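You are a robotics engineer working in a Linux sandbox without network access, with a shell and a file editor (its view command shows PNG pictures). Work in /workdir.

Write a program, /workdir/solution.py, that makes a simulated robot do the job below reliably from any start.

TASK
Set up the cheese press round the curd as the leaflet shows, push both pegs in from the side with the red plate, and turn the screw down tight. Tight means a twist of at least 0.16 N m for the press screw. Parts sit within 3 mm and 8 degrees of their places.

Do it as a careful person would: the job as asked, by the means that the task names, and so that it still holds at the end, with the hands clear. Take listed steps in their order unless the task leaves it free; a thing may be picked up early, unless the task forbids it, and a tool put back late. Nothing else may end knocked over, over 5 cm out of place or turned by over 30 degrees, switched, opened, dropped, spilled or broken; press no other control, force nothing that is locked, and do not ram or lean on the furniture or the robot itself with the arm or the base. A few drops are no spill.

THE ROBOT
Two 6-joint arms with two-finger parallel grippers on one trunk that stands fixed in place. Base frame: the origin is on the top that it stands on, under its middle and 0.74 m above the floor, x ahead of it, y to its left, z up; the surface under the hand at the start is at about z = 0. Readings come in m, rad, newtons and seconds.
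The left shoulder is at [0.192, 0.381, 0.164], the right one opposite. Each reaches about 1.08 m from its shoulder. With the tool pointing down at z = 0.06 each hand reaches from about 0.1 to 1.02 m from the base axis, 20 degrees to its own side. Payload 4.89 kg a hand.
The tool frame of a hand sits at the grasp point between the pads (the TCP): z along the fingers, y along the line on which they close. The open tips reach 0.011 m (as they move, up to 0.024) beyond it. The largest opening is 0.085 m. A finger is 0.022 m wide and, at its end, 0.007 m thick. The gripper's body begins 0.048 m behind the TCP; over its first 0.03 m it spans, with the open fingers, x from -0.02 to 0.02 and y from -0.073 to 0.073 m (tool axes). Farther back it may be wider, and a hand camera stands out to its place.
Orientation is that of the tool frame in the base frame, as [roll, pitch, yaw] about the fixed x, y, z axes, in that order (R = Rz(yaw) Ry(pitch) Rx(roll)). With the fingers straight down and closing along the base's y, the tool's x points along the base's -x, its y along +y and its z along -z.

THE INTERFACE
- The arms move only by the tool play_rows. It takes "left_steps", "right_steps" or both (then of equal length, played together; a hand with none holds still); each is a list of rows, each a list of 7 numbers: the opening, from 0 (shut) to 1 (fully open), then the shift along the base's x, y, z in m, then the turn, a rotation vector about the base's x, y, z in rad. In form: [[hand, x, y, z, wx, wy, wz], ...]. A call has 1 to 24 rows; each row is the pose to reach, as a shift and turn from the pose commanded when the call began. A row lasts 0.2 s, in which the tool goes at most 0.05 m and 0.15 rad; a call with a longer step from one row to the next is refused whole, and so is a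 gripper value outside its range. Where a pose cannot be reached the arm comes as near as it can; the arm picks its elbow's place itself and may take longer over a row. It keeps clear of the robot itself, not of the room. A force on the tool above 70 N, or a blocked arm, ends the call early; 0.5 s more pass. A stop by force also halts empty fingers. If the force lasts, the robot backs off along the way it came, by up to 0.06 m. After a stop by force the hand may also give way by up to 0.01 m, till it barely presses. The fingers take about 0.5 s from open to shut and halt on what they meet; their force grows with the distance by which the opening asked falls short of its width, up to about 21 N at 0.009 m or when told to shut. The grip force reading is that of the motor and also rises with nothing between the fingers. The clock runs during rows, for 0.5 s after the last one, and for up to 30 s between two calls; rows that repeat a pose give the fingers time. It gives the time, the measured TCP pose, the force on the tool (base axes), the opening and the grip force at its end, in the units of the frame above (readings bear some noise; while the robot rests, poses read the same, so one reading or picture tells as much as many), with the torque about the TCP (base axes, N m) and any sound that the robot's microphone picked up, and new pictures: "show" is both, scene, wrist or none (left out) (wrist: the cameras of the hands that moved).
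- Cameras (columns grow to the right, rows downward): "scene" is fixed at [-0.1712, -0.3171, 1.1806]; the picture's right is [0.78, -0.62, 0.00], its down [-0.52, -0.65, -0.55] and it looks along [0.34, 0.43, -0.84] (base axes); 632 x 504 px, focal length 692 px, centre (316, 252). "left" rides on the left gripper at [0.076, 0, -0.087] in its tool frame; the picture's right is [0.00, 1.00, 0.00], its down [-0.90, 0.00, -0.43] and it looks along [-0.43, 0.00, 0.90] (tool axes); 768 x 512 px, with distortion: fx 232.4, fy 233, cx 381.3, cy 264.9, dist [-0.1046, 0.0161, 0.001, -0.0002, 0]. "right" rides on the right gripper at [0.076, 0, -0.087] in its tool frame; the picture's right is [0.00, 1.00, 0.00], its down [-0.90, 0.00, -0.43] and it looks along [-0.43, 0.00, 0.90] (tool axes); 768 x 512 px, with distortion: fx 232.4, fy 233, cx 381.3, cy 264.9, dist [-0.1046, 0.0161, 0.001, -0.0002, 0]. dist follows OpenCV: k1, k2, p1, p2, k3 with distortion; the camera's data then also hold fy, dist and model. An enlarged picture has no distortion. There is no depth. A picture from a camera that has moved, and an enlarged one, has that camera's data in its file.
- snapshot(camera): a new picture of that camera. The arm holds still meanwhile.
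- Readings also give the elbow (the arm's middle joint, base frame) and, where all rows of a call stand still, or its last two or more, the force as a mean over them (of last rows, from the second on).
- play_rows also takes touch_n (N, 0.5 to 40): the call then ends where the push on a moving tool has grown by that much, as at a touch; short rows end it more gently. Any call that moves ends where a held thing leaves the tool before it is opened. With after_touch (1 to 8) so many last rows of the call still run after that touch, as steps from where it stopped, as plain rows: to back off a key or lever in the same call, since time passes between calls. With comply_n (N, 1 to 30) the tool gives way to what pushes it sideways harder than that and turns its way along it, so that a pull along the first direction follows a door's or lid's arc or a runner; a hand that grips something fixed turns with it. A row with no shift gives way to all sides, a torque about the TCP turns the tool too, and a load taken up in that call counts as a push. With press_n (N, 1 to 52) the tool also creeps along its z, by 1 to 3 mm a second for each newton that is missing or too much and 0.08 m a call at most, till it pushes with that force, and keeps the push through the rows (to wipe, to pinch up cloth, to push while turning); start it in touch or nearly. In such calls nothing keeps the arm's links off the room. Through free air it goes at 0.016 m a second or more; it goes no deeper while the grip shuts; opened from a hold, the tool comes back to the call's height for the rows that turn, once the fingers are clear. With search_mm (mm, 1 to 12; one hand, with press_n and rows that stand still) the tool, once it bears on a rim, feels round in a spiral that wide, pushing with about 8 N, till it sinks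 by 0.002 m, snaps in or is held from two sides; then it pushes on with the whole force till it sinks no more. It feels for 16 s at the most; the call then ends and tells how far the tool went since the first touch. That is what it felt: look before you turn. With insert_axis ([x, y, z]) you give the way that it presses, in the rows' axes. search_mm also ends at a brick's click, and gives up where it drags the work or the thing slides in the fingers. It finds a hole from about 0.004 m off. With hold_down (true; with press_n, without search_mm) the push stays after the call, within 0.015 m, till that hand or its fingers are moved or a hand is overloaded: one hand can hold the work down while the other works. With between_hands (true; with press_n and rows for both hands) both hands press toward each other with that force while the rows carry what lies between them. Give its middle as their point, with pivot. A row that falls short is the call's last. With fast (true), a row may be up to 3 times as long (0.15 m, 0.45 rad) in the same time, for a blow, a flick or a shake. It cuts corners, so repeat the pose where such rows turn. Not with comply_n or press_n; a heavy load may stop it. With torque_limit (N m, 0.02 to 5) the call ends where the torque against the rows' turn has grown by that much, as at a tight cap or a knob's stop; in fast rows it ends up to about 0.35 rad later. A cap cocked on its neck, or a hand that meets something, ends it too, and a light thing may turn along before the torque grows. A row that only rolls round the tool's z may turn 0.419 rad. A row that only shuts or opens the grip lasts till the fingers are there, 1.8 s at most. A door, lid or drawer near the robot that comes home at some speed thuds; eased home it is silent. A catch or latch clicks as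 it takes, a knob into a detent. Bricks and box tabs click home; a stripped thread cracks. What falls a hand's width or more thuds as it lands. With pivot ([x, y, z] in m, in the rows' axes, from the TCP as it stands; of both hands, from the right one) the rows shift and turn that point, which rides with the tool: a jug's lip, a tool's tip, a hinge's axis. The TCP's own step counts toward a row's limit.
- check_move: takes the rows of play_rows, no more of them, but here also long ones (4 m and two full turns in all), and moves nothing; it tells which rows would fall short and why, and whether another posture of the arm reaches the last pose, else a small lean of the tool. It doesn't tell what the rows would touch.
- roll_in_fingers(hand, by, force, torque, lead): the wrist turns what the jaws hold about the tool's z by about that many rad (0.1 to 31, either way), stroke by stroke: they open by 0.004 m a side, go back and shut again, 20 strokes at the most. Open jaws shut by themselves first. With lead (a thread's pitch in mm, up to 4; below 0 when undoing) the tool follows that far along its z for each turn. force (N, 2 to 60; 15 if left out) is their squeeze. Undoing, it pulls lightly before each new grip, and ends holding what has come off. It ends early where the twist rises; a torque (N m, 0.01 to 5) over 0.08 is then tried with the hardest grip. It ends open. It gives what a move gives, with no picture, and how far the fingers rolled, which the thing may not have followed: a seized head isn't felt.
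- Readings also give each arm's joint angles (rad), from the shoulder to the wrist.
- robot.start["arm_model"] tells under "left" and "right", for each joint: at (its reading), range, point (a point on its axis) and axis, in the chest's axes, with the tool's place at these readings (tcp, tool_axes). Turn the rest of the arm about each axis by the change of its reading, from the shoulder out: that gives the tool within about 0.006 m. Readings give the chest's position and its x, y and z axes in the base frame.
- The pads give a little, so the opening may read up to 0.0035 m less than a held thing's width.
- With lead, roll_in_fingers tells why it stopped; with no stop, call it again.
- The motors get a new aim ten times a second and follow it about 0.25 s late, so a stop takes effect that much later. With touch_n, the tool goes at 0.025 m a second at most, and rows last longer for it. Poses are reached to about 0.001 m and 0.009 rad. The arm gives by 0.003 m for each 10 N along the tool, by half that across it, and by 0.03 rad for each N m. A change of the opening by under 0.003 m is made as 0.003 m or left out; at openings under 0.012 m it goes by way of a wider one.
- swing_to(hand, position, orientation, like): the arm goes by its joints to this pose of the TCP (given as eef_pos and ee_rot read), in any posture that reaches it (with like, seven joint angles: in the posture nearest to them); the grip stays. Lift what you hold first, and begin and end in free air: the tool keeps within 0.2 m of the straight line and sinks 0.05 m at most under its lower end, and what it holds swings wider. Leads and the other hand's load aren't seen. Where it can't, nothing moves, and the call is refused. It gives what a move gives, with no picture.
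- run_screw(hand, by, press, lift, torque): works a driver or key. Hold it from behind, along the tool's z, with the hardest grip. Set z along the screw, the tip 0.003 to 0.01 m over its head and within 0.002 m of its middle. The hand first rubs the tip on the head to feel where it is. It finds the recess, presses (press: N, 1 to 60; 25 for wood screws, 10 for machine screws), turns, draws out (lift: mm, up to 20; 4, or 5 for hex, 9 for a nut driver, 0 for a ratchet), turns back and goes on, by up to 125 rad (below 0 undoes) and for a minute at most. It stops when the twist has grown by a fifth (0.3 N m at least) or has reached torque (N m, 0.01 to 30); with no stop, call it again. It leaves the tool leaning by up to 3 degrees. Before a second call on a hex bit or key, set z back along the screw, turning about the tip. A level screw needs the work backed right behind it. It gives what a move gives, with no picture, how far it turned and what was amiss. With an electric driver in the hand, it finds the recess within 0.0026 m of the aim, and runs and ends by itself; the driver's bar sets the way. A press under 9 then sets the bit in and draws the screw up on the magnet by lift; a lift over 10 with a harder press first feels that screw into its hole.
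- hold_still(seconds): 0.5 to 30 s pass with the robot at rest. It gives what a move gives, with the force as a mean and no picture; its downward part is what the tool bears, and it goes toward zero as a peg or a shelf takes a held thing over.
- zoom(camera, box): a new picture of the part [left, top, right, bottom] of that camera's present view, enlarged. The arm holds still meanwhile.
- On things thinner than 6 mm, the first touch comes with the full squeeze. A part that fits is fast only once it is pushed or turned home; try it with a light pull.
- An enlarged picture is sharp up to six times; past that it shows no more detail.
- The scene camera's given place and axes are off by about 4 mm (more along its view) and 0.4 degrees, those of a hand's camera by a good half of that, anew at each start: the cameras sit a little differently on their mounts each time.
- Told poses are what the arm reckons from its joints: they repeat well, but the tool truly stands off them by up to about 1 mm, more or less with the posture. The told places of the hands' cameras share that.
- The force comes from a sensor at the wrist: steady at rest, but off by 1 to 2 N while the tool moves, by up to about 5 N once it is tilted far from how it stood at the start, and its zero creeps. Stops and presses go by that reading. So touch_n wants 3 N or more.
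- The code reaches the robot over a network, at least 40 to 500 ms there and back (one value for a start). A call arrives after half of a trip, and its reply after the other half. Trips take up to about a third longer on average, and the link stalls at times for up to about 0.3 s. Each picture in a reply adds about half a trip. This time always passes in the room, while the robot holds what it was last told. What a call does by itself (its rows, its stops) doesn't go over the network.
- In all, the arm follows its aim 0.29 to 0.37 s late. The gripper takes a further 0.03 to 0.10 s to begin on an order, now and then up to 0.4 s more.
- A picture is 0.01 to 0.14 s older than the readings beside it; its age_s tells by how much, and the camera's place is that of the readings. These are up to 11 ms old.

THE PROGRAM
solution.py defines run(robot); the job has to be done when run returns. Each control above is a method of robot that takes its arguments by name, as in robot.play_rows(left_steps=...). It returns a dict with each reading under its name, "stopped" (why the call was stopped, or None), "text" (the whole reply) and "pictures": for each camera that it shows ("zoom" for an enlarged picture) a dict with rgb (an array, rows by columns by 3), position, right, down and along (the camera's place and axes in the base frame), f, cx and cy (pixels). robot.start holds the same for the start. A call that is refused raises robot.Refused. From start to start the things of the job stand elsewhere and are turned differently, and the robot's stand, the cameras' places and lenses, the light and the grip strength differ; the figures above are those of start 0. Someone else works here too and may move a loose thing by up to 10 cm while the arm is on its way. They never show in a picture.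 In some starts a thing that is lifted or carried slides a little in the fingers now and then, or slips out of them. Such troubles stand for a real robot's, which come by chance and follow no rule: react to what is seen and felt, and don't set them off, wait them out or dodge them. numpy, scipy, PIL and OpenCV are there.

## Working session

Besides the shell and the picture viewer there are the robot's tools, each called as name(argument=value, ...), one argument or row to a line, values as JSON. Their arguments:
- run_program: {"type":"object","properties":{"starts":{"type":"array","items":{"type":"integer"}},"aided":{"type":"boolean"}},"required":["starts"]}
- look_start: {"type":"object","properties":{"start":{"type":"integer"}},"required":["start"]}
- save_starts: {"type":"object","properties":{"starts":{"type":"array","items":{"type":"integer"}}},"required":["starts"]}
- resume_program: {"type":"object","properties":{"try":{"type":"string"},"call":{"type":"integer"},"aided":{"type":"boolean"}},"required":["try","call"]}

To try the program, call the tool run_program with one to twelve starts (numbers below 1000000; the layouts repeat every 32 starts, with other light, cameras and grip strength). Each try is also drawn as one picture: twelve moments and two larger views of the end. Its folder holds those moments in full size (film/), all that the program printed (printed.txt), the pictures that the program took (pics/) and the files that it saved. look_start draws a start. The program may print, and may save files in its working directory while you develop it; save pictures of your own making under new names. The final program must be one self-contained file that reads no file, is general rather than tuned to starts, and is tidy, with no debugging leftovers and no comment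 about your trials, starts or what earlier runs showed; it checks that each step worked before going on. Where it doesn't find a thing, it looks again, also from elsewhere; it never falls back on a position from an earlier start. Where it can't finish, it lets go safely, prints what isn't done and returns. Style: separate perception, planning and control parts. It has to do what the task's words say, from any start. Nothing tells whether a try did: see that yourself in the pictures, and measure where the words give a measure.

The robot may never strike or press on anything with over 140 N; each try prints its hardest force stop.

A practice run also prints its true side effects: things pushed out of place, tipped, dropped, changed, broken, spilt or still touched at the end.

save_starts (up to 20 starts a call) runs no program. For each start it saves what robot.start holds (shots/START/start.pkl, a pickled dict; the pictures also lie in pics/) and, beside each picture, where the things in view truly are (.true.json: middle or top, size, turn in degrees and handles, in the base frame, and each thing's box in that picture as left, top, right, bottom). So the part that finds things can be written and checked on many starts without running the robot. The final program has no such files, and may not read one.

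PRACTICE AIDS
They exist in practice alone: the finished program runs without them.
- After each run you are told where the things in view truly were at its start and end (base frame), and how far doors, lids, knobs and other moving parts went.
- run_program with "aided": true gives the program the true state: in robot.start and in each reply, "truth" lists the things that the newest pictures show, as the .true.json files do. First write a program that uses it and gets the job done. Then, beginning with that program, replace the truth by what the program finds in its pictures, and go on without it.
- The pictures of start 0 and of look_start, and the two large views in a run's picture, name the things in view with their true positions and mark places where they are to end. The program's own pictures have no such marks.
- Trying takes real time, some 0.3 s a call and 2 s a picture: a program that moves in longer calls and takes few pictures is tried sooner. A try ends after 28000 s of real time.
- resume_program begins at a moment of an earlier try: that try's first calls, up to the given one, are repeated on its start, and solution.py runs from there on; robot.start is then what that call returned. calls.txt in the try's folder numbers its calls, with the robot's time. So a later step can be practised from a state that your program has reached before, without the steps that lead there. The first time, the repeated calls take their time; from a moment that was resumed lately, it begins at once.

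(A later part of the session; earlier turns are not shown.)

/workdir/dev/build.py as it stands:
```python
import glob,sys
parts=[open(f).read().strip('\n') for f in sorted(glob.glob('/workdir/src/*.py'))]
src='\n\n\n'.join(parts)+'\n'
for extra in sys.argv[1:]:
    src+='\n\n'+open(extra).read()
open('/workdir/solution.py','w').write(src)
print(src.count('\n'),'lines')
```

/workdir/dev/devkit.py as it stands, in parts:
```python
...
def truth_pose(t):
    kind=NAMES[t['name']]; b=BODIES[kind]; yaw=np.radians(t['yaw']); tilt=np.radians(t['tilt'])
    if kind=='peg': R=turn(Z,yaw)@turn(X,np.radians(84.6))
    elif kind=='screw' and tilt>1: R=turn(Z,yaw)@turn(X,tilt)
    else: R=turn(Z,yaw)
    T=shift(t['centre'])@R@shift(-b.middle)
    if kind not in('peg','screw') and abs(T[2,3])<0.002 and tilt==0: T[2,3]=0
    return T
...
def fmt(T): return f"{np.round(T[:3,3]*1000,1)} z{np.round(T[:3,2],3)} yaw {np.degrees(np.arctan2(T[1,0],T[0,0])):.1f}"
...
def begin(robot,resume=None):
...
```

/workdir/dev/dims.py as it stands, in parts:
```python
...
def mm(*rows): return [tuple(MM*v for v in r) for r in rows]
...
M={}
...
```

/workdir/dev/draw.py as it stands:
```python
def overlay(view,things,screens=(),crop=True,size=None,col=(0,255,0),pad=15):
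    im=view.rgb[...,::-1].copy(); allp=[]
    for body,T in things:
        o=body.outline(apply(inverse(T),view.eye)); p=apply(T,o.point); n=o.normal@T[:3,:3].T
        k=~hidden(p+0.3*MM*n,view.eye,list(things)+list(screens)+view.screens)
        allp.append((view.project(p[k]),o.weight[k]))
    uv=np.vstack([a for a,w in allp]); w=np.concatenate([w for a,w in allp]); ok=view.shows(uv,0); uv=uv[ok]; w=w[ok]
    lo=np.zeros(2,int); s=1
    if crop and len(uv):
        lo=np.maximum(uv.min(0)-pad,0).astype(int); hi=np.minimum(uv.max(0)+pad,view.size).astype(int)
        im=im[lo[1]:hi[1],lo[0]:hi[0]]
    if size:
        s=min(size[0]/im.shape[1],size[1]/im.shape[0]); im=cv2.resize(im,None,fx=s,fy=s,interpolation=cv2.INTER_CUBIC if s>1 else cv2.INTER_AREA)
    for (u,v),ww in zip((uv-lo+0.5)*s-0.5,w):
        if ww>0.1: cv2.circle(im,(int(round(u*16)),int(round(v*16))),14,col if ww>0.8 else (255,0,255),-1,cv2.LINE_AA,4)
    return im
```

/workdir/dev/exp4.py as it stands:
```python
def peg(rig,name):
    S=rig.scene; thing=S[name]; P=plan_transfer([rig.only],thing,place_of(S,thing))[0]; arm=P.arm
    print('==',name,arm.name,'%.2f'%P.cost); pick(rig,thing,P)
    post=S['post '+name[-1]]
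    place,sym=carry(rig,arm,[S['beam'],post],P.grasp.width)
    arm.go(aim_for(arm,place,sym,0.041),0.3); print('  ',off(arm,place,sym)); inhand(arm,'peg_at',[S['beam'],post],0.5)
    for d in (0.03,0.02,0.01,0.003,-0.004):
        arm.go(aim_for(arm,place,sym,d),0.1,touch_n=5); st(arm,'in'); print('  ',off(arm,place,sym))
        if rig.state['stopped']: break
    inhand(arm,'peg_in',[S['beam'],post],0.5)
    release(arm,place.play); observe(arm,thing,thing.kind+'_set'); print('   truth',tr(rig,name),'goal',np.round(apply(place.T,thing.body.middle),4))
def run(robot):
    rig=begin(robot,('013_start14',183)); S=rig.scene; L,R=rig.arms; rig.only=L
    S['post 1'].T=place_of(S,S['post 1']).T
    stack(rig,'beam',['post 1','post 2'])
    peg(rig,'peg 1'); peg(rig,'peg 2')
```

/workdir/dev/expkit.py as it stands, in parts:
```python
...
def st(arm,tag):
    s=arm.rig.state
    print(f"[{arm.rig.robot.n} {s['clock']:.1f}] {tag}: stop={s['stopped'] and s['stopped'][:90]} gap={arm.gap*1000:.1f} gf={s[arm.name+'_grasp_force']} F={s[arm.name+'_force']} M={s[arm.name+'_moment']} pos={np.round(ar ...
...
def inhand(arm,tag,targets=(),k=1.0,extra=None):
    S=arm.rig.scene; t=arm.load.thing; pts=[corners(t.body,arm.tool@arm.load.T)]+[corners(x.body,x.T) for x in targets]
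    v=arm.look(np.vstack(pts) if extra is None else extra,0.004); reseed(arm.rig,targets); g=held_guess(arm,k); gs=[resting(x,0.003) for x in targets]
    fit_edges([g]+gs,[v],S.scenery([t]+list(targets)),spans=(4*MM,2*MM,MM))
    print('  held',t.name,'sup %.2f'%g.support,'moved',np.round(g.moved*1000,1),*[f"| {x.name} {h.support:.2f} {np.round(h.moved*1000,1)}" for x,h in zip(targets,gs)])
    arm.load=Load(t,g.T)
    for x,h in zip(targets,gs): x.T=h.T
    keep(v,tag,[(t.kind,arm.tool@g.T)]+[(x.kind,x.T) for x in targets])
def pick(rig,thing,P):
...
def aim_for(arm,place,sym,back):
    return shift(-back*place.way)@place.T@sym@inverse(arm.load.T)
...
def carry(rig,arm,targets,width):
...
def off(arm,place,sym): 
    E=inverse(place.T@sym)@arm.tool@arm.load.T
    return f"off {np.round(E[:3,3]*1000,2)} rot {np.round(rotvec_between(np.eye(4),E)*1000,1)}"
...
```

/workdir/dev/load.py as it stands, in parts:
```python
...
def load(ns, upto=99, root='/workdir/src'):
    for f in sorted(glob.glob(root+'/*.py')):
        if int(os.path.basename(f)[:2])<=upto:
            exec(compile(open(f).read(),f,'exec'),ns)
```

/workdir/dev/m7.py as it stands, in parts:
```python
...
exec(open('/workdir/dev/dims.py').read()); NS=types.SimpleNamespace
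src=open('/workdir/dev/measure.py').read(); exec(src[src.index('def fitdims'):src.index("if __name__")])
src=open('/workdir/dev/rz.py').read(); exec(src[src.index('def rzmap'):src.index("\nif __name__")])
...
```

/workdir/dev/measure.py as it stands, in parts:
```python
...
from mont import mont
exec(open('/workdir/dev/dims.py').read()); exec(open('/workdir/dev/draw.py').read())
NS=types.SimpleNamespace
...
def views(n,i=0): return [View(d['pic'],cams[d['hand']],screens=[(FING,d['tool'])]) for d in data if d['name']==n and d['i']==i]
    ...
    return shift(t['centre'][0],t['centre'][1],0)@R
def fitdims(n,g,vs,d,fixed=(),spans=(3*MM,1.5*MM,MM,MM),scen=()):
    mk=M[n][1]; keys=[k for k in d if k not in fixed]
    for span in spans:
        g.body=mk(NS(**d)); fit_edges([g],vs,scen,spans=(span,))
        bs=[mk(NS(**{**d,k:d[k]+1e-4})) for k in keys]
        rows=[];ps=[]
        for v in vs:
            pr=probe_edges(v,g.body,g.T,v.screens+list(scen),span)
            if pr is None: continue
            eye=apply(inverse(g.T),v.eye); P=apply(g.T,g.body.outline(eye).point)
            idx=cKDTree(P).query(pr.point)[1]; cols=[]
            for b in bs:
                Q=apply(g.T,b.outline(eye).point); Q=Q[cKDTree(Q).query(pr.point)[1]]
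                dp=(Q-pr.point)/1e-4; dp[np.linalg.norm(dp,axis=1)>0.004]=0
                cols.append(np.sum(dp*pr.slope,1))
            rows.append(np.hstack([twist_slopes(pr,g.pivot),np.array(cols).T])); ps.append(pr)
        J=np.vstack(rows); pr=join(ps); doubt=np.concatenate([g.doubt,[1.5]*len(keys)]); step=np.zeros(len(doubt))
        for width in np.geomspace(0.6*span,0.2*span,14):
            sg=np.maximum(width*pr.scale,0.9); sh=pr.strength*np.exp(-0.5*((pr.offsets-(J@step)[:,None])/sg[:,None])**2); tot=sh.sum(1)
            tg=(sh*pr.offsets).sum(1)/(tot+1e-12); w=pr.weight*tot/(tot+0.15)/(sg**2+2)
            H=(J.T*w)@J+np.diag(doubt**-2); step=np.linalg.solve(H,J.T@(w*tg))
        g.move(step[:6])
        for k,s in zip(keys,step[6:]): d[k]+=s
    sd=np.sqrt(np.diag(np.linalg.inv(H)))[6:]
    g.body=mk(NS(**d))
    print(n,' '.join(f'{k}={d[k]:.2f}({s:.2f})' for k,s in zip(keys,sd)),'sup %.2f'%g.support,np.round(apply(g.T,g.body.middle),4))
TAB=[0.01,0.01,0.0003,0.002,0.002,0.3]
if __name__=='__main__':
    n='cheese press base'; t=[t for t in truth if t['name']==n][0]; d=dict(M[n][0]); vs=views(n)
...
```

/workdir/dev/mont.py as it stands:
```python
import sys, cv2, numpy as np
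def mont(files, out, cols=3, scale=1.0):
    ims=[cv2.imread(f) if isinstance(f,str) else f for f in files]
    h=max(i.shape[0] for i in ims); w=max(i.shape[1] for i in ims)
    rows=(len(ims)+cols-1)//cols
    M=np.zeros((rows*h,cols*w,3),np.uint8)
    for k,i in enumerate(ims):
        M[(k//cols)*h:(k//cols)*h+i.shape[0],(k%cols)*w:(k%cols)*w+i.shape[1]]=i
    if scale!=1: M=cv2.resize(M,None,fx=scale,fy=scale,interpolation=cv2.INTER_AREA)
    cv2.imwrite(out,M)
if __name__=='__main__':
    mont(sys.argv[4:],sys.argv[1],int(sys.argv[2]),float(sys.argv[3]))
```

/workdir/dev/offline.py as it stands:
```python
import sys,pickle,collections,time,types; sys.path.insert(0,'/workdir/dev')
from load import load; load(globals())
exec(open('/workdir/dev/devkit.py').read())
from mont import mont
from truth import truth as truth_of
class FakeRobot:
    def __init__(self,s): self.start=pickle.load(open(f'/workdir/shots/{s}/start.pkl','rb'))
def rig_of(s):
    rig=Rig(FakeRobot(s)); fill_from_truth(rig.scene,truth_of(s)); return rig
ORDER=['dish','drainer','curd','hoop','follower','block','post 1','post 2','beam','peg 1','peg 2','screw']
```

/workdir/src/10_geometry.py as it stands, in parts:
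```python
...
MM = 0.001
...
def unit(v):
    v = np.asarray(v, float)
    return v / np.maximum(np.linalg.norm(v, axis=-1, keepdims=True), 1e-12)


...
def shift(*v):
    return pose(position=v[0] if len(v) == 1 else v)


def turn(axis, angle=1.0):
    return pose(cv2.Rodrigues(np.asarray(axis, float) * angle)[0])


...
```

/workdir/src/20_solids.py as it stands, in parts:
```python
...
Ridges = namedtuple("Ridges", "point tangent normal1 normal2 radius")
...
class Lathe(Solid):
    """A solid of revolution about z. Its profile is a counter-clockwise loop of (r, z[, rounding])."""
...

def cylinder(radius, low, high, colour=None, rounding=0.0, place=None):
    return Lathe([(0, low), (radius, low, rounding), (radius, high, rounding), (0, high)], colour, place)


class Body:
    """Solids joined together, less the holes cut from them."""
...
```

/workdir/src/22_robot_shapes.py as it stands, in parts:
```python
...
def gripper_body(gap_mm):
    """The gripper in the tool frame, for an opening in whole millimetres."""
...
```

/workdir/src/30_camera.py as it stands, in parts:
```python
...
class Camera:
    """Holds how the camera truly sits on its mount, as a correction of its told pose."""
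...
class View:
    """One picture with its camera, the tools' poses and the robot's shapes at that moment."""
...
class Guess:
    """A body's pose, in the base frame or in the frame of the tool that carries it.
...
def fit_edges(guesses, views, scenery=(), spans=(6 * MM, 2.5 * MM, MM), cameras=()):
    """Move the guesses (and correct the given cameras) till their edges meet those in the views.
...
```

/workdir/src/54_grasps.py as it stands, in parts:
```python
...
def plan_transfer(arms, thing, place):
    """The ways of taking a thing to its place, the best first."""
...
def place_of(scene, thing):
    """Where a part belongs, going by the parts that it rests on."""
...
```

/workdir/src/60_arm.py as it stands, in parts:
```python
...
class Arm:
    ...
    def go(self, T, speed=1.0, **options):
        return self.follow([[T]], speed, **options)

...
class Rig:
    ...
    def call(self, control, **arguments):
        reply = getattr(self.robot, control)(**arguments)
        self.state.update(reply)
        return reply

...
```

```bash
cd /workdir && sed -n '1,46p' runs/014_start14/printed.txt | cut -c1-240; ls runs/014_start14/ov*; python dev/mont.py viz/a.png 3 0.66 runs/014_start14/ov0{02,03,05,07,08,10,11,12,13}*.png
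```

```text
== beam left 1.15
  see beam sup 0.92 moved [ 0.1 -0.8  0.7 -1.3  1.1  1.8]
  see beam sup 0.93 moved [-0.   0.4 -0.1 -0.8  0.5  0.4]
[189 288.4] at grasp: stop=None gap=56.5 gf=0.1 F=[-0.8, 0.4, -0.2] M=[-0.06, -0.12, 0.01] pos=[122.7 173.9  27.6]
[190 290.2] shut: stop=None gap=36.0 gf=35.2 F=[-2.5, 2.7, 3.9] M=[-0.14, -0.23, 0.07] pos=[122.7 173.9  27.8]
[191 292.0] lifted: stop=None gap=36.0 gf=34.7 F=[-1.0, 0.3, -1.9] M=[-0.06, -0.15, -0.01] pos=[122.9 174.   88. ]
  held beam sup 0.94 moved [ 0.2  0.4  0.5 -1.7  0.1  5.1]
  held beam sup 0.95 moved [ 0.   0.1  0.  -4.1 -1.4 -1.7] | post 1 0.64 [-0.2  1.8 -0.1 -0.6 -0.1 28.4] | post 2 0.00 [0. 0. 0. 0. 0. 0.]
  held beam sup 0.94 moved [ 0.1 -0.  -0.1 -0.  -0.6 -0.1] | post 1 0.64 [  1.5   1.   -0.1  -0.3   0.5 -19.6] | post 2 0.00 [0. 0. 0. 0. 0. 0.]
   off [-0.54  0.08 51.21] rot [ 4.5 -1.1 -0.8]
[199 306.0] down: stop=stopped in row 14 (left hand): the force on the tool changed by as much as was asked; the  gap=36.0 gf=34.5 F=[-0.6, 0.0, 1.5] M=[-0.01, -0.07, 0.01] pos=[336.5 224.7 181.9]
   off [-0.11  0.37 -1.49] rot [ 2.5 -1.1 -0.8]
[200 307.6] opened: stop=None gap=47.5 gf=0.1 F=[-1.0, 0.2, 0.9] M=[-0.05, -0.13, 0.01] pos=[336.5 224.7 181.9]
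  see beam sup 0.94 moved [ 0.3  0.2 -0.1  0.1  0.1 -0.2]
   truth [([0.337, 0.225, 0.169], -87.0, 0)] goal [0.3362 0.2248 0.17  ]
== peg 1 left 2.53
  see peg 1 sup 0.96 moved [ 0.1  0.1  0.3 -0.1 -0.7  6.6]
  see peg 1 sup 0.95 moved [-0.1 -0.2  0.2 -0.1 -0.8 -0.1]
[209 321.7] at grasp: stop=None gap=31.7 gf=0.0 F=[-0.4, 0.3, 0.1] M=[-0.06, -0.05, 0.0] pos=[ 363.7 -138.1   28.5]
[210 323.3] shut: stop=None gap=15.5 gf=35.5 F=[-1.0, 0.1, 0.2] M=[-0.03, -0.12, 0.01] pos=[ 363.7 -138.2   28.6]
[211 325.1] lifted: stop=None gap=15.5 gf=34.8 F=[0.0, 0.5, -0.3] M=[-0.08, 0.0, -0.02] pos=[ 363.6 -137.9   88. ]
  held peg 1 sup 0.95 moved [-0.5  0.   0.4 -0.1 -4.3  1.7]
  held peg 1 sup 0.93 moved [ 0.1 -0.1  0.1  0.3 -6.2  3.4] | beam 0.89 [-1.3 -0.4  0.4 -0.   0.9  4.1] | post 1 0.67 [-1.4 -2.8 -0.1  0.9 -0.8  4.2]
  held peg 1 sup 0.94 moved [-0.2 -0.   0.1  0.   1.3 -1.4] | beam 0.92 [ 0.2  0.5  0.3 -0.3  0.2 -0.1] | post 1 0.84 [ 0.5 -0.1 -0.7 -3.9 -4.4 -2. ]
   off [-0.08  0.59 41.68] rot [ 3.5 -0.2  2.1]
  held peg 1 sup 0.93 moved [ 0.  -0.   0.1  0.1 -5.  -1.7] | beam 0.90 [-0.1  0.2  0.1 -0.3  0.6  0.2] | post 1 0.88 [ 0.5 -0.1 -0.3 -0.4 -1.1 -7.6]
[220 339.7] in: stop=None gap=15.5 gf=34.4 F=[-1.0, 0.1, -1.3] M=[-0.06, -0.07, 0.0] pos=[272.6 311.  204.1]
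   off [-0.25 -0.54 30.47] rot [-2.4  0.6  6.3]
[221 341.3] in: stop=None gap=15.5 gf=35.0 F=[-1.0, -0.4, -1.8] M=[-0.04, 0.13, -0.03] pos=[282.2 311.5 204.1]
   off [-0.37 -0.66 20.9 ] rot [-4.4  0.6  6.4]
[222 342.9] in: stop=None gap=15.5 gf=34.7 F=[-1.3, 1.2, -1.5] M=[-0.19, -0.01, 0.0] pos=[293.1 311.8 203.6]
   off [-0.3  -0.83  9.87] rot [1.6 0.5 3.2]
[223 344.2] in: stop=None gap=15.5 gf=35.2 F=[-2.6, 0.4, -2.8] M=[-0.09, 0.04, 0.0] pos=[299.5 311.7 204. ]
   off [ 0.05 -0.77  3.61] rot [-4.4  0.5  3.4]
[224 345.6] in: stop=None gap=15.5 gf=35.2 F=[-2.3, -0.2, -0.9] M=[0.03, -0.22, 0.0] pos=[306.1 312.  203.8]
   off [ 0.07 -0.64 -3.12] rot [ 1.6 -0.4  3.3]
  held peg 1 sup 0.81 moved [-0.1 -0.  -0.   0.1  2.8 -0.1] | beam 0.84 [  2.5   0.3   0.6   0.1   6.1 -24.1] | post 1 0.76 [ 0.8 -0.2 -0.1 -0.   3.3 -5.5]
[226 347.8] opened: stop=None gap=23.8 gf=0.1 F=[-1.3, -0.1, 0.0] M=[0.0, -0.18, 0.0] pos=[306.8 312.4 204.7]
  see peg 1 sup 0.93 moved [ -3.9   0.   -0.3  -0.    0.8 -15.2]
   truth [([0.329, 0.313, 0.182], -88.0, 11), ([0.553, -0.17, 0.006], -63.0, 13)] goal [0.3294 0.3125 0.1843]
== peg 2 left 2.87
  see peg 2 sup 0.95 moved [ 0.5 -0.6  0.4 -0.2  0.3 18.2]
  see peg 2 sup 0.95 moved [-0.4  0.   0.  -0.5  0.9 -1.2]
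[235 360.5] at grasp: stop=None gap=31.7 gf=0.1 F=[-0.4, 1.1, 0.4] M=[-0.17, -0.06, 0.02] pos=[ 530.9 -182.3   28.3]
[236 362.3] shut: stop=None gap=15.5 gf=34.9 F=[-0.6, 0.8, 0.8] M=[-0.13, -0.07, 0.02] pos=[ 530.9 -182.3   28.4]
[237 364.1] lifted: stop=None gap=15.5 gf=34.8 F=[-0.3, 0.2, -0.3] M=[-0.05, -0.01, 0.0] pos=[ 530.8 -182.    88.2]
runs/014_start14/ov000_beam_pre.png
runs/014_start14/ov001_beam_near.png
runs/014_start14/ov002_beam_held.png
runs/014_start14/ov003_beam_over.png
runs/014_start14/ov004_beam_low.png
runs/014_start14/ov005_beam_set.png
runs/014_start14/ov006_peg_pre.png
runs/014_start14/ov007_peg_near.png
runs/014_start14/ov008_peg_held.png
runs/014_start14/ov009_peg_over.png
runs/014_start14/ov010_peg_low.png
runs/014_start14/ov011_peg_at.png
runs/014_start14/ov012_peg_in.png
runs/014_start14/ov013_peg_set.png
runs/014_start14/ov014_peg_pre.png
runs/014_start14/ov015_peg_near.png
runs/014_start14/ov016_peg_held.png
runs/014_start14/ov017_peg_over.png
runs/014_start14/ov018_peg_low.png
runs/014_start14/ov019_peg_at.png
runs/014_start14/ov020_peg_in.png
runs/014_start14/ov021_peg_set.png
```

View /workdir/viz/a.png

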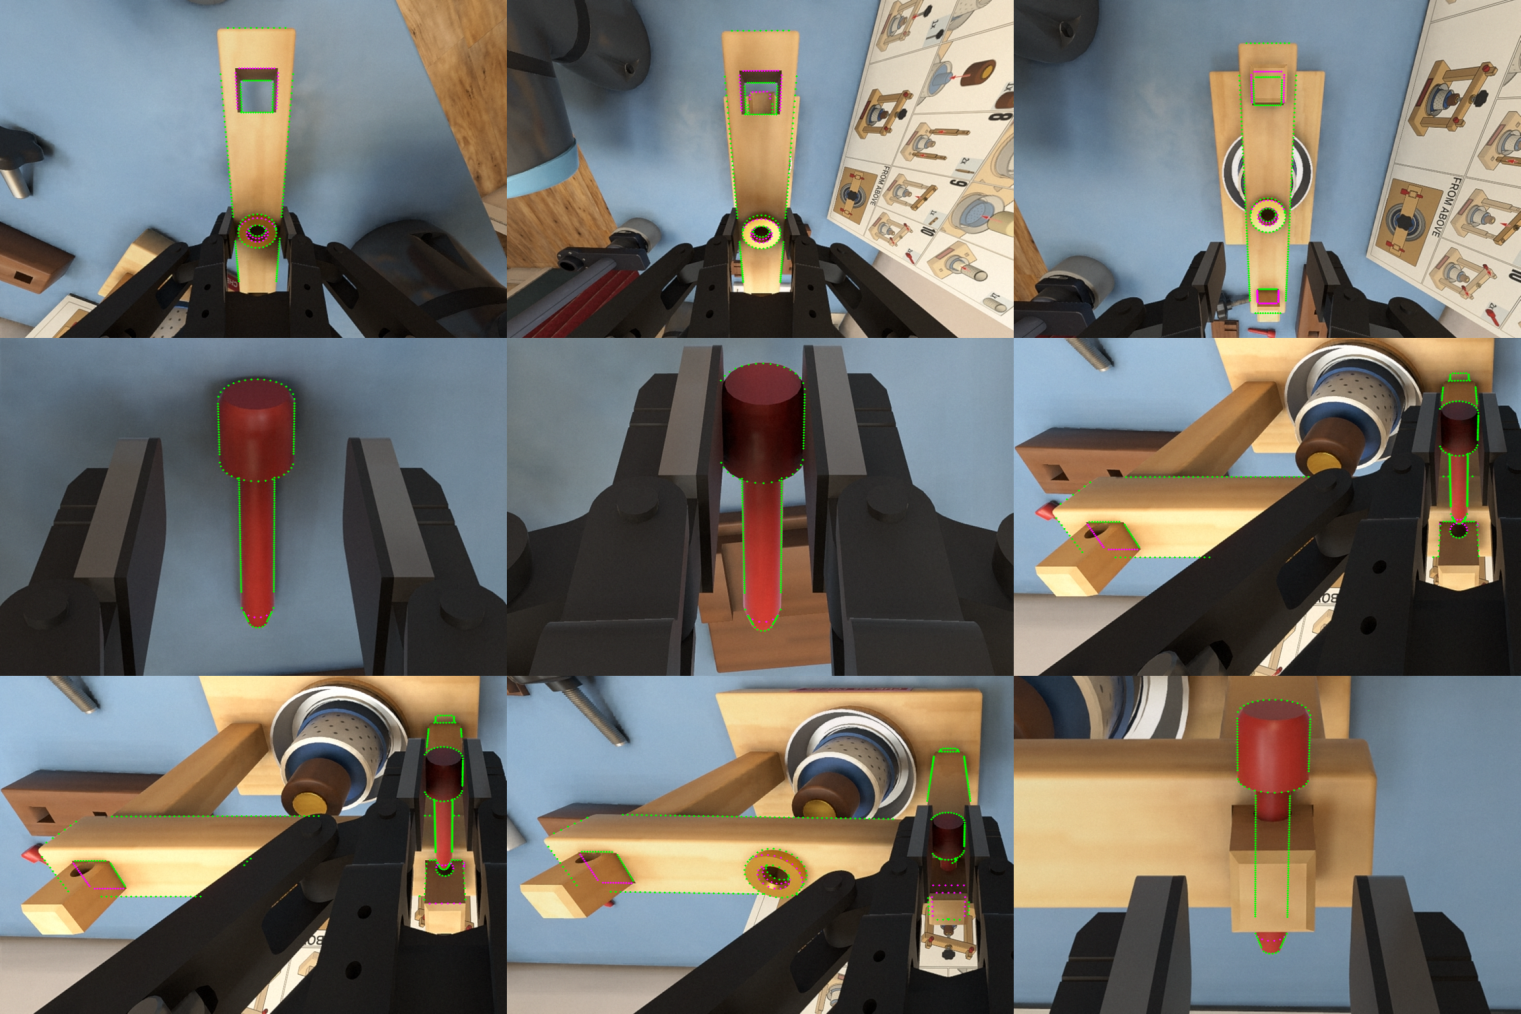

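```bash
cd /workdir
python - <<'EOF'
p='/workdir/dev/exp4.py'; s=open(p).read()
s=s[:s.index('def run')]+'''def run(robot):
    rig=begin(robot,('014_start14',229)); S=rig.scene; L,R=rig.arms; rig.only=L
    peg(rig,'peg 2')
    thing=S['screw']; P=plan_transfer([L],thing,place_of(S,thing))[0]; arm=L
    pick(rig,thing,P)
    place,sym=carry(rig,arm,[S['beam']],P.grasp.width)
    arm.go(aim_for(arm,place,sym,0.007),0.3); print('  ',off(arm,place,sym)); inhand(arm,'screw_at',[S['beam']],0.5)
    arm.go(aim_for(arm,place,sym,-0.02),0.1,touch_n=4); st(arm,'down'); print('  ',off(arm,place,sym)); inhand(arm,'screw_in',[S['beam']],0.5)
    rig.call('hold_still',seconds=.5)
'''
open(p,'w').write(s)
EOF
python dev/build.py dev/devkit.py dev/expkit.py dev/exp4.py; grep -n "^22[6-9]\|^23[01]" runs/014_start14/calls.txt
```

```text
1438 lines
226:226 347.8 s play_rows
227:227 349.9 s play_rows
228:228 350.1 s zoom
229:229 350.2 s snapshot
230:230 352.0 s play_rows
231:231 356.3 s play_rows
```

resume_program(
  try="014_start14",
  call=229,
  aided=true,
)

```text
start 14: the program ran to its end; ended at 418 s after 47 calls; force stops 0; side effects: cp screw is still touched; picture: runs/015_start14/film.png
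truly, at the start (base frame, m): cheese press base middle [0.337, 0.225, 0.021], turned -87.0 degrees; press post middle [0.466, 0.157, 0.096], turned 36.0 degrees; locking peg middle [0.34, -0.135, 0.006], turned 83.0 degrees; press post middle [0.365, 0.045, 0.096], turned -63.0 degrees; locking peg middle [0.553, -0.17, 0.006], turned -63.0 degrees; whey dish middle [0.248, 0.421, 0.012], turned -89.0 degrees; drainer middle [0.276, 0.573, 0.009], turned 68.0 degrees; round curd middle [0.55, 0.586, 0.018], turned -52.0 degrees; mould hoop middle [0.448, 0.413, 0.026], turned 99.0 degrees; follower middle [0.268, 0.041, 0.017], turned 97.0 degrees; pressure block middle [0.126, 0.028, 0.013], turned 142.0 degrees; cross beam middle [0.123, 0.174, 0.015], turned 44.0 degrees; press screw middle [0.293, -0.038, 0.016], turned -82.0 degrees; post holder middle [0.445, -0.04, 0.017], turned -90.0 degrees; leaflet middle [0.615, 0.283, 0.133], turned -89.0 degrees; curd saucer middle [0.41, 0.535, 0.004], turned -90.0 degrees
truly, at the end (base frame, m): cheese press base middle [0.337, 0.225, 0.021], turned -88.0 degrees; press post middle [0.333, 0.313, 0.107], turned 93.0 degrees; locking peg middle [0.328, 0.313, 0.182], turned -87.0 degrees; press post middle [0.341, 0.137, 0.107], turned -88.0 degrees; locking peg middle [0.334, 0.137, 0.182], turned -87.0 degrees; whey dish middle [0.337, 0.226, 0.048], turned 167.0 degrees; drainer middle [0.337, 0.226, 0.049], turned 1.0 degrees; mould hoop middle [0.337, 0.226, 0.071], turned 152.0 degrees; follower middle [0.336, 0.226, 0.097], turned 17.0 degrees; pressure block middle [0.336, 0.226, 0.115], turned 167.0 degrees; cross beam middle [0.337, 0.225, 0.169], turned -87.0 degrees; press screw middle [0.335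, 0.228, 0.227], turned -83.0 degrees; leaflet middle [0.615, 0.283, 0.133], turned -89.0 degrees; garden board middle [0.38, -0.615, 0.011], turned -90.0 degrees; leaflet middle [0.618, -0.615, 0.133], turned -90.0 degrees; sugar stick middle [0.224, -0.615, 0.015], turned 0.0 degrees
16 30.49] rot [3.4 2.8 0.8]
[247 379.2] in: stop=None gap=15.5 gf=34.8 F=[-1.1, 1.2, -0.9] M=[-0.21, -0.02, 0.01] pos=[287.4 140.9 203.3]
   off [-0.74 -0.53 20.48] rot [3.4 2.8 0.8]
[248 380.7] in: stop=None gap=15.5 gf=35.3 F=[-0.8, 0.4, 0.6] M=[0.0, -0.03, 0.02] pos=[297.7 141.  203.4]
   off [-0.42 -0.52 10.19] rot [3.4 2.8 0.8]
[249 382.1] in: stop=None gap=15.5 gf=35.1 F=[-3.3, 1.0, -2.1] M=[-0.12, -0.09, 0.06] pos=[304.2 141.4 203.6]
   off [-0.57 -0.52  3.76] rot [-0.5  3.8  0.8]
[250 383.5] in: stop=None gap=15.5 gf=34.7 F=[-2.2, 1.4, -2.5] M=[-0.15, 0.05, 0.02] pos=[311.  141.7 203.4]
   off [-0.65 -0.71 -3.05] rot [-0.5  3.8  0.8]
  held peg 2 sup 0.85 moved [-0.   0.   0.  -0.1  1.7 -0.4] | beam 0.81 [ 2.6  0.9  0.  -1.2  3.3 28.1] | post 2 0.73 [ 2.3  0.4 -0.  -2.3  1.   2.5]
[252 385.4] opened: stop=None gap=23.8 gf=0.1 F=[-0.4, 1.1, 0.8] M=[-0.11, -0.03, 0.01] pos=[311.1 141.5 204.5]
  RESEED peg 2 [-0.005 -0.    -0.001]
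  see peg 2 sup 0.87 moved [ -0.5  -0.5  -0.5   0.   -0.6 -28.3]
   truth [([0.328, 0.313, 0.182], -87.0, 11), ([0.334, 0.137, 0.182], -87.0, 11)] goal [0.3363 0.1367 0.1836]
  see screw sup 0.40 moved [  -3.9   -2.3   -0.5   -0.2    1.2 -127.6]
  see screw sup 0.44 moved [ -0.6  -0.4  -0.3   0.2  -0.3 -32.1]
  RESEED screw [0.004 0.003 0.001]
  see screw sup 0.37 moved [-3.900e+00 -4.400e+00  1.700e+00  1.000e-01  1.700e+00 -1.218e+02]
[263 399.8] at grasp: stop=None gap=70.9 gf=0.0 F=[0.2, 1.0, 0.5] M=[-0.13, 0.08, -0.09] pos=[246.5 -43.1  36.7]
[264 401.4] shut: stop=None gap=52.9 gf=34.5 F=[0.1, 1.4, 0.6] M=[-0.16, 0.07, -0.12] pos=[246.4 -43.2  37. ]
[265 403.2] lifted: stop=None gap=52.9 gf=34.3 F=[0.6, 0.3, -1.4] M=[-0.05, 0.08, -0.05] pos=[246.4 -42.9  97. ]
  held screw sup 0.37 moved [ 0.5  0.3  0.4 -0.3  2.6  7.1]
  held screw sup 0.43 moved [-0.2  0.3 -0.2 -1.2 -9.2  4.7] | beam 0.78 [-2.3 -0.9  0.  -0.   0.  -9.5]
  held screw sup 0.46 moved [-0.7  0.   0.   0.2  0.4 -0.2] | beam 0.82 [ -0.7  -0.1   0.1  -0.   -0.3 -17. ]
   off [-0.21  0.28  9.91] rot [-3.6  0.9 -2.7]
  held screw sup 0.42 moved [-1.4  0.2 -0.  -0.2 -4.   0.4] | beam 0.82 [-0.2  0.1 -0.1  0.  -0.3  1. ]
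[274 416.1] down: stop=stopped in row 2 (left hand): the force on the tool changed by as much as was asked; the c gap=51.8 gf=32.9 F=[0.3, 0.7, 1.1] M=[-0.03, -0.01, 0.1] pos=[346.7 224.3 278.5]
   off [-0.42  1.56  8.93] rot [ 3.4 -1.2 -2. ]
  held screw sup 0.46 moved [-1.9  0.1 -0.8  0.  -1.4 -0.1] | beam 0.78 [-0.1 -0.  -0.  -0.  -0.2  1.2]
```

```bash
cd /workdir && python dev/mont.py viz/a.png 3 0.66 runs/015_start14/ov0{07,08,09,10,11,12,13,14,15}*.png
```

```text
(no output)
```

View /workdir/viz/a.png

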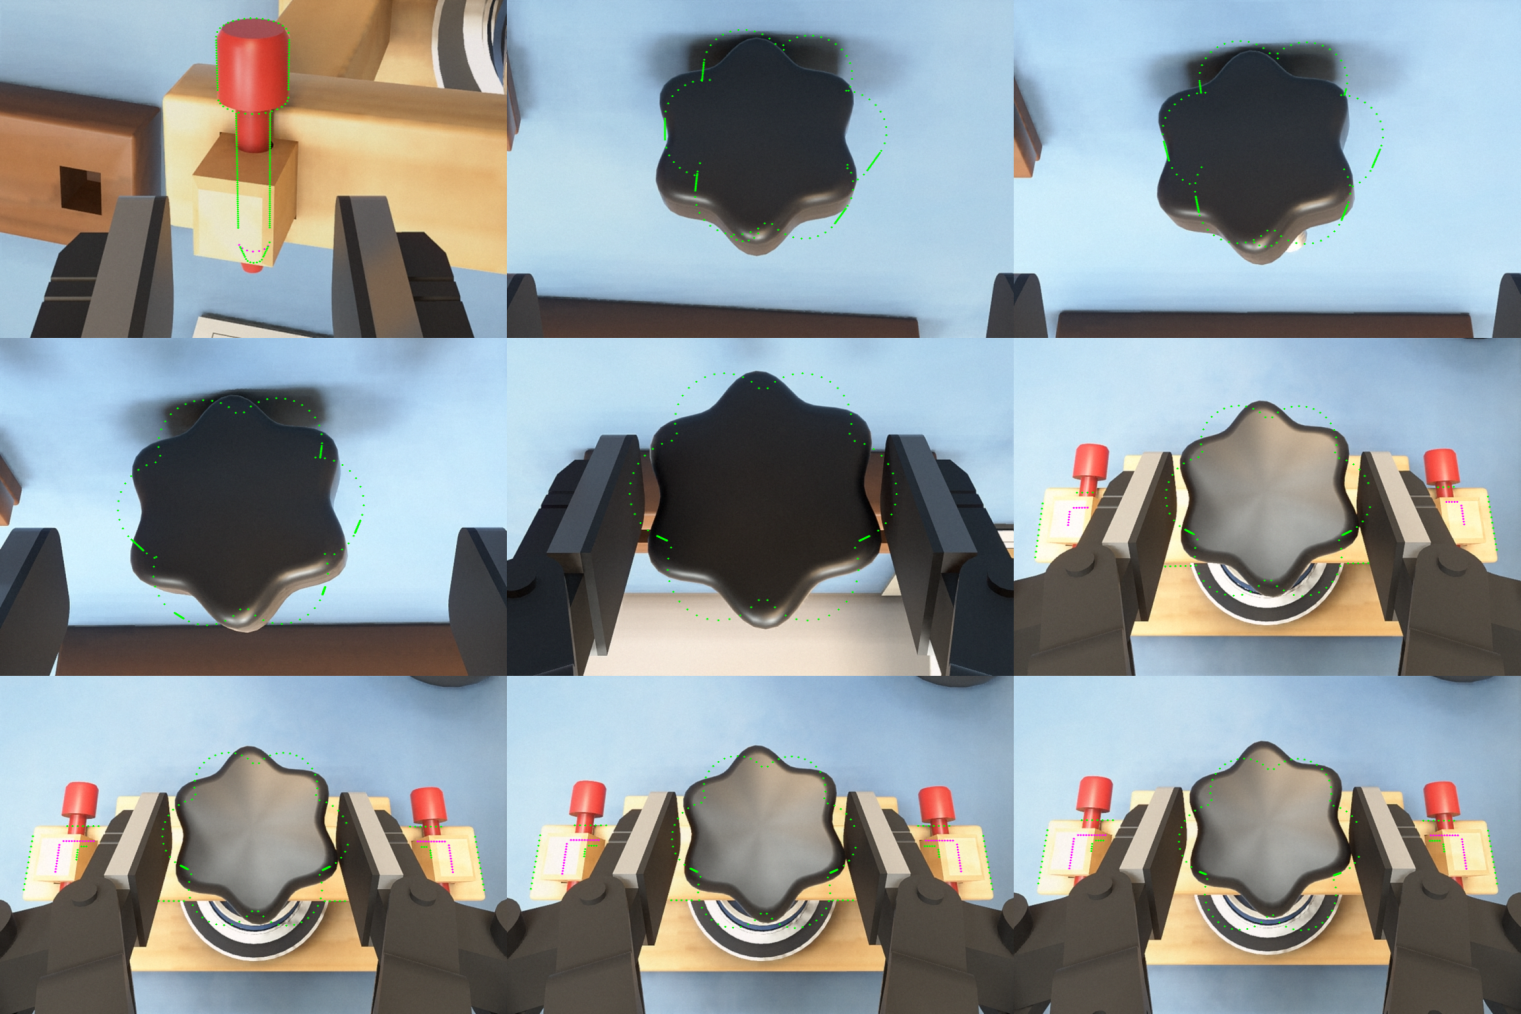

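```bash
cd /workdir
python - <<'EOF'
p='src/20_solids.py'; s=open(p).read()
s=s.replace('''def cylinder(radius''','''class Star(Lathe):
    """A disc with rounded edges whose rim waves in and out by `wave`; it is solid out to the lobes' tips."""

    def __init__(self, radius, low, high, rounding, lobes, wave, colour):
        super().__init__([(0, low), (radius, low, rounding), (radius, high, rounding), (0, high)], colour)
        self.lobes, self.wave = lobes, wave

    def inset(self, points):
        """How far the rim lies inside the circle of the tips, in the direction of points."""
        return self.wave * (1 - np.cos(self.lobes * np.arctan2(points[..., 1], points[..., 0])))

    def local_depth(self, points):
        return super().local_depth(points + self.inset(points)[..., None] * unit(points * [1, 1, 0]))

    def ridges(self, spacing):
        r = super().ridges(spacing)
        out = unit(r.point * [1, 1, 0])
        rim = r.point + (r.radius - self.inset(r.point))[:, None] * out
        slope = -self.wave * self.lobes * np.sin(self.lobes * np.arctan2(out[:, 1], out[:, 0]))
        tangent = unit(r.tangent * np.hypot(rim[:, :1], rim[:, 1:2]) + slope[:, None] * out)
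        side = np.cross(tangent, Z)
        normals = [np.where(np.abs(n[:, 2:]) > 0.5, n, side) for n in (r.normal1, r.normal2)]
        return Ridges(rim - r.radius[:, None] * side, tangent, *normals, r.radius)

    def limbs(self, eye, spacing):
        return []


def cylinder(radius''')
open(p,'w').write(s)
EOF
cat > dev/m15.py <<'EOF'
exec(open('/workdir/dev/offline.py').read())
exec(open('/workdir/dev/dims.py').read()); NS=types.SimpleNamespace
src=open('/workdir/dev/measure.py').read(); exec(src[src.index('def fitdims'):src.index("if __name__")])
def loadview(run,n,screens=True,gap=None):
    d=pickle.load(open(f'/workdir/runs/{run}/view{n:03d}.pkl','rb')); cam=Camera([1]*6); cam.correction=d['corr']
    pic=dict(rgb=d['rgb'],f=d['focal'][0],fy=d['focal'][1],cx=d['centre'][0]+.5,cy=d['centre'][1]+.5,dist=d['dist'])
    v=View(pic,cam,d['tools'],[(gripper_body(gap),d['tools']['left'])] if gap else [],d['told']); v.things=d['things']; v.name=d['name']; return v
EOF
cat > dev/t.py <<'EOF'
exec(open('/workdir/dev/m15.py').read())
M['screw']=(dict(rs=5.8,rt=4.6,zt=2,zh=62,rh=9.8,zk=72,L=88,R=26,w=2.5,q=2.5),
  lambda d: Body([Lathe(mm((0,0),(d.rt,0),(d.rs,d.zt),(d.rs,d.zh),(0,d.zh))),cylinder(d.rh*MM,d.zh*MM,d.zk*MM),Star(d.R*MM,d.zk*MM,d.L*MM,d.q*MM,6,d.w*MM,'black')],spacing=2*MM))
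data,truth=pickle.load(open('/workdir/runs/005_start2/views.pkl','rb'))
cams={h:Camera([2*MM]*3+[0.004]*3) for h in ('left','right')}
for h,c in pickle.load(open('/workdir/dev/cams2.pkl','rb')).items(): cams[h].correction=c
vs=[View(d['pic'],cams[d['hand']],screens=[(gripper_body(85),d['tool'])]) for d in data if d['name']=='press screw']
t=[t for t in truth if t['name']=='press screw'][0]; print(t,len(vs))
d=dict(M['screw'][0]); best=None
for roll in (0,15,30,45):
    T=truth_pose(t)@turn(Z,np.radians(roll))
    g=Guess(M['screw'][1](NS(**d)),T,[.005,.005,.005,.05,.05,.2],pivot=T@shift(0,0,0.07)); fit_edges([g],vs); print(roll,g.support)
    if best is None or g.support>best.support: best=g
g=best; fitdims('screw',g,vs,d,fixed=('L',),spans=(2*MM,1.5*MM,MM,MM,MM)); print(fmt(g.T), np.degrees(np.arcsin(g.T[2,2])))
mont([overlay(v,[(g.body,g.T)],size=(510,500)) for v in vs[:6]],'/workdir/viz/a.png',3)
EOF
python dev/t.py
```

```text
{'name': 'press screw', 'centre': [0.406, -0.338, 0.016], 'size': [0.052, 0.045, 0.088], 'yaw': -146.0, 'tilt': 77, 'foot_top_z': [-0.016, 0.048]} 6
0 0.6519552061911845
15 0.7228872098923298
30 0.7210804176175725
45 0.7227790524263336
screw rs=4.59(0.02) rt=5.10(0.12) zt=3.89(0.17) zh=61.15(0.10) rh=9.76(0.05) zk=73.55(0.14) R=25.73(0.14) w=2.24(0.08) q=0.31(0.32) sup 0.75 [ 0.4071 -0.3364  0.013 ]
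[ 431.  -371.5    1.9] z[-0.544  0.8    0.254] yaw -137.7 14.73766361301688
```

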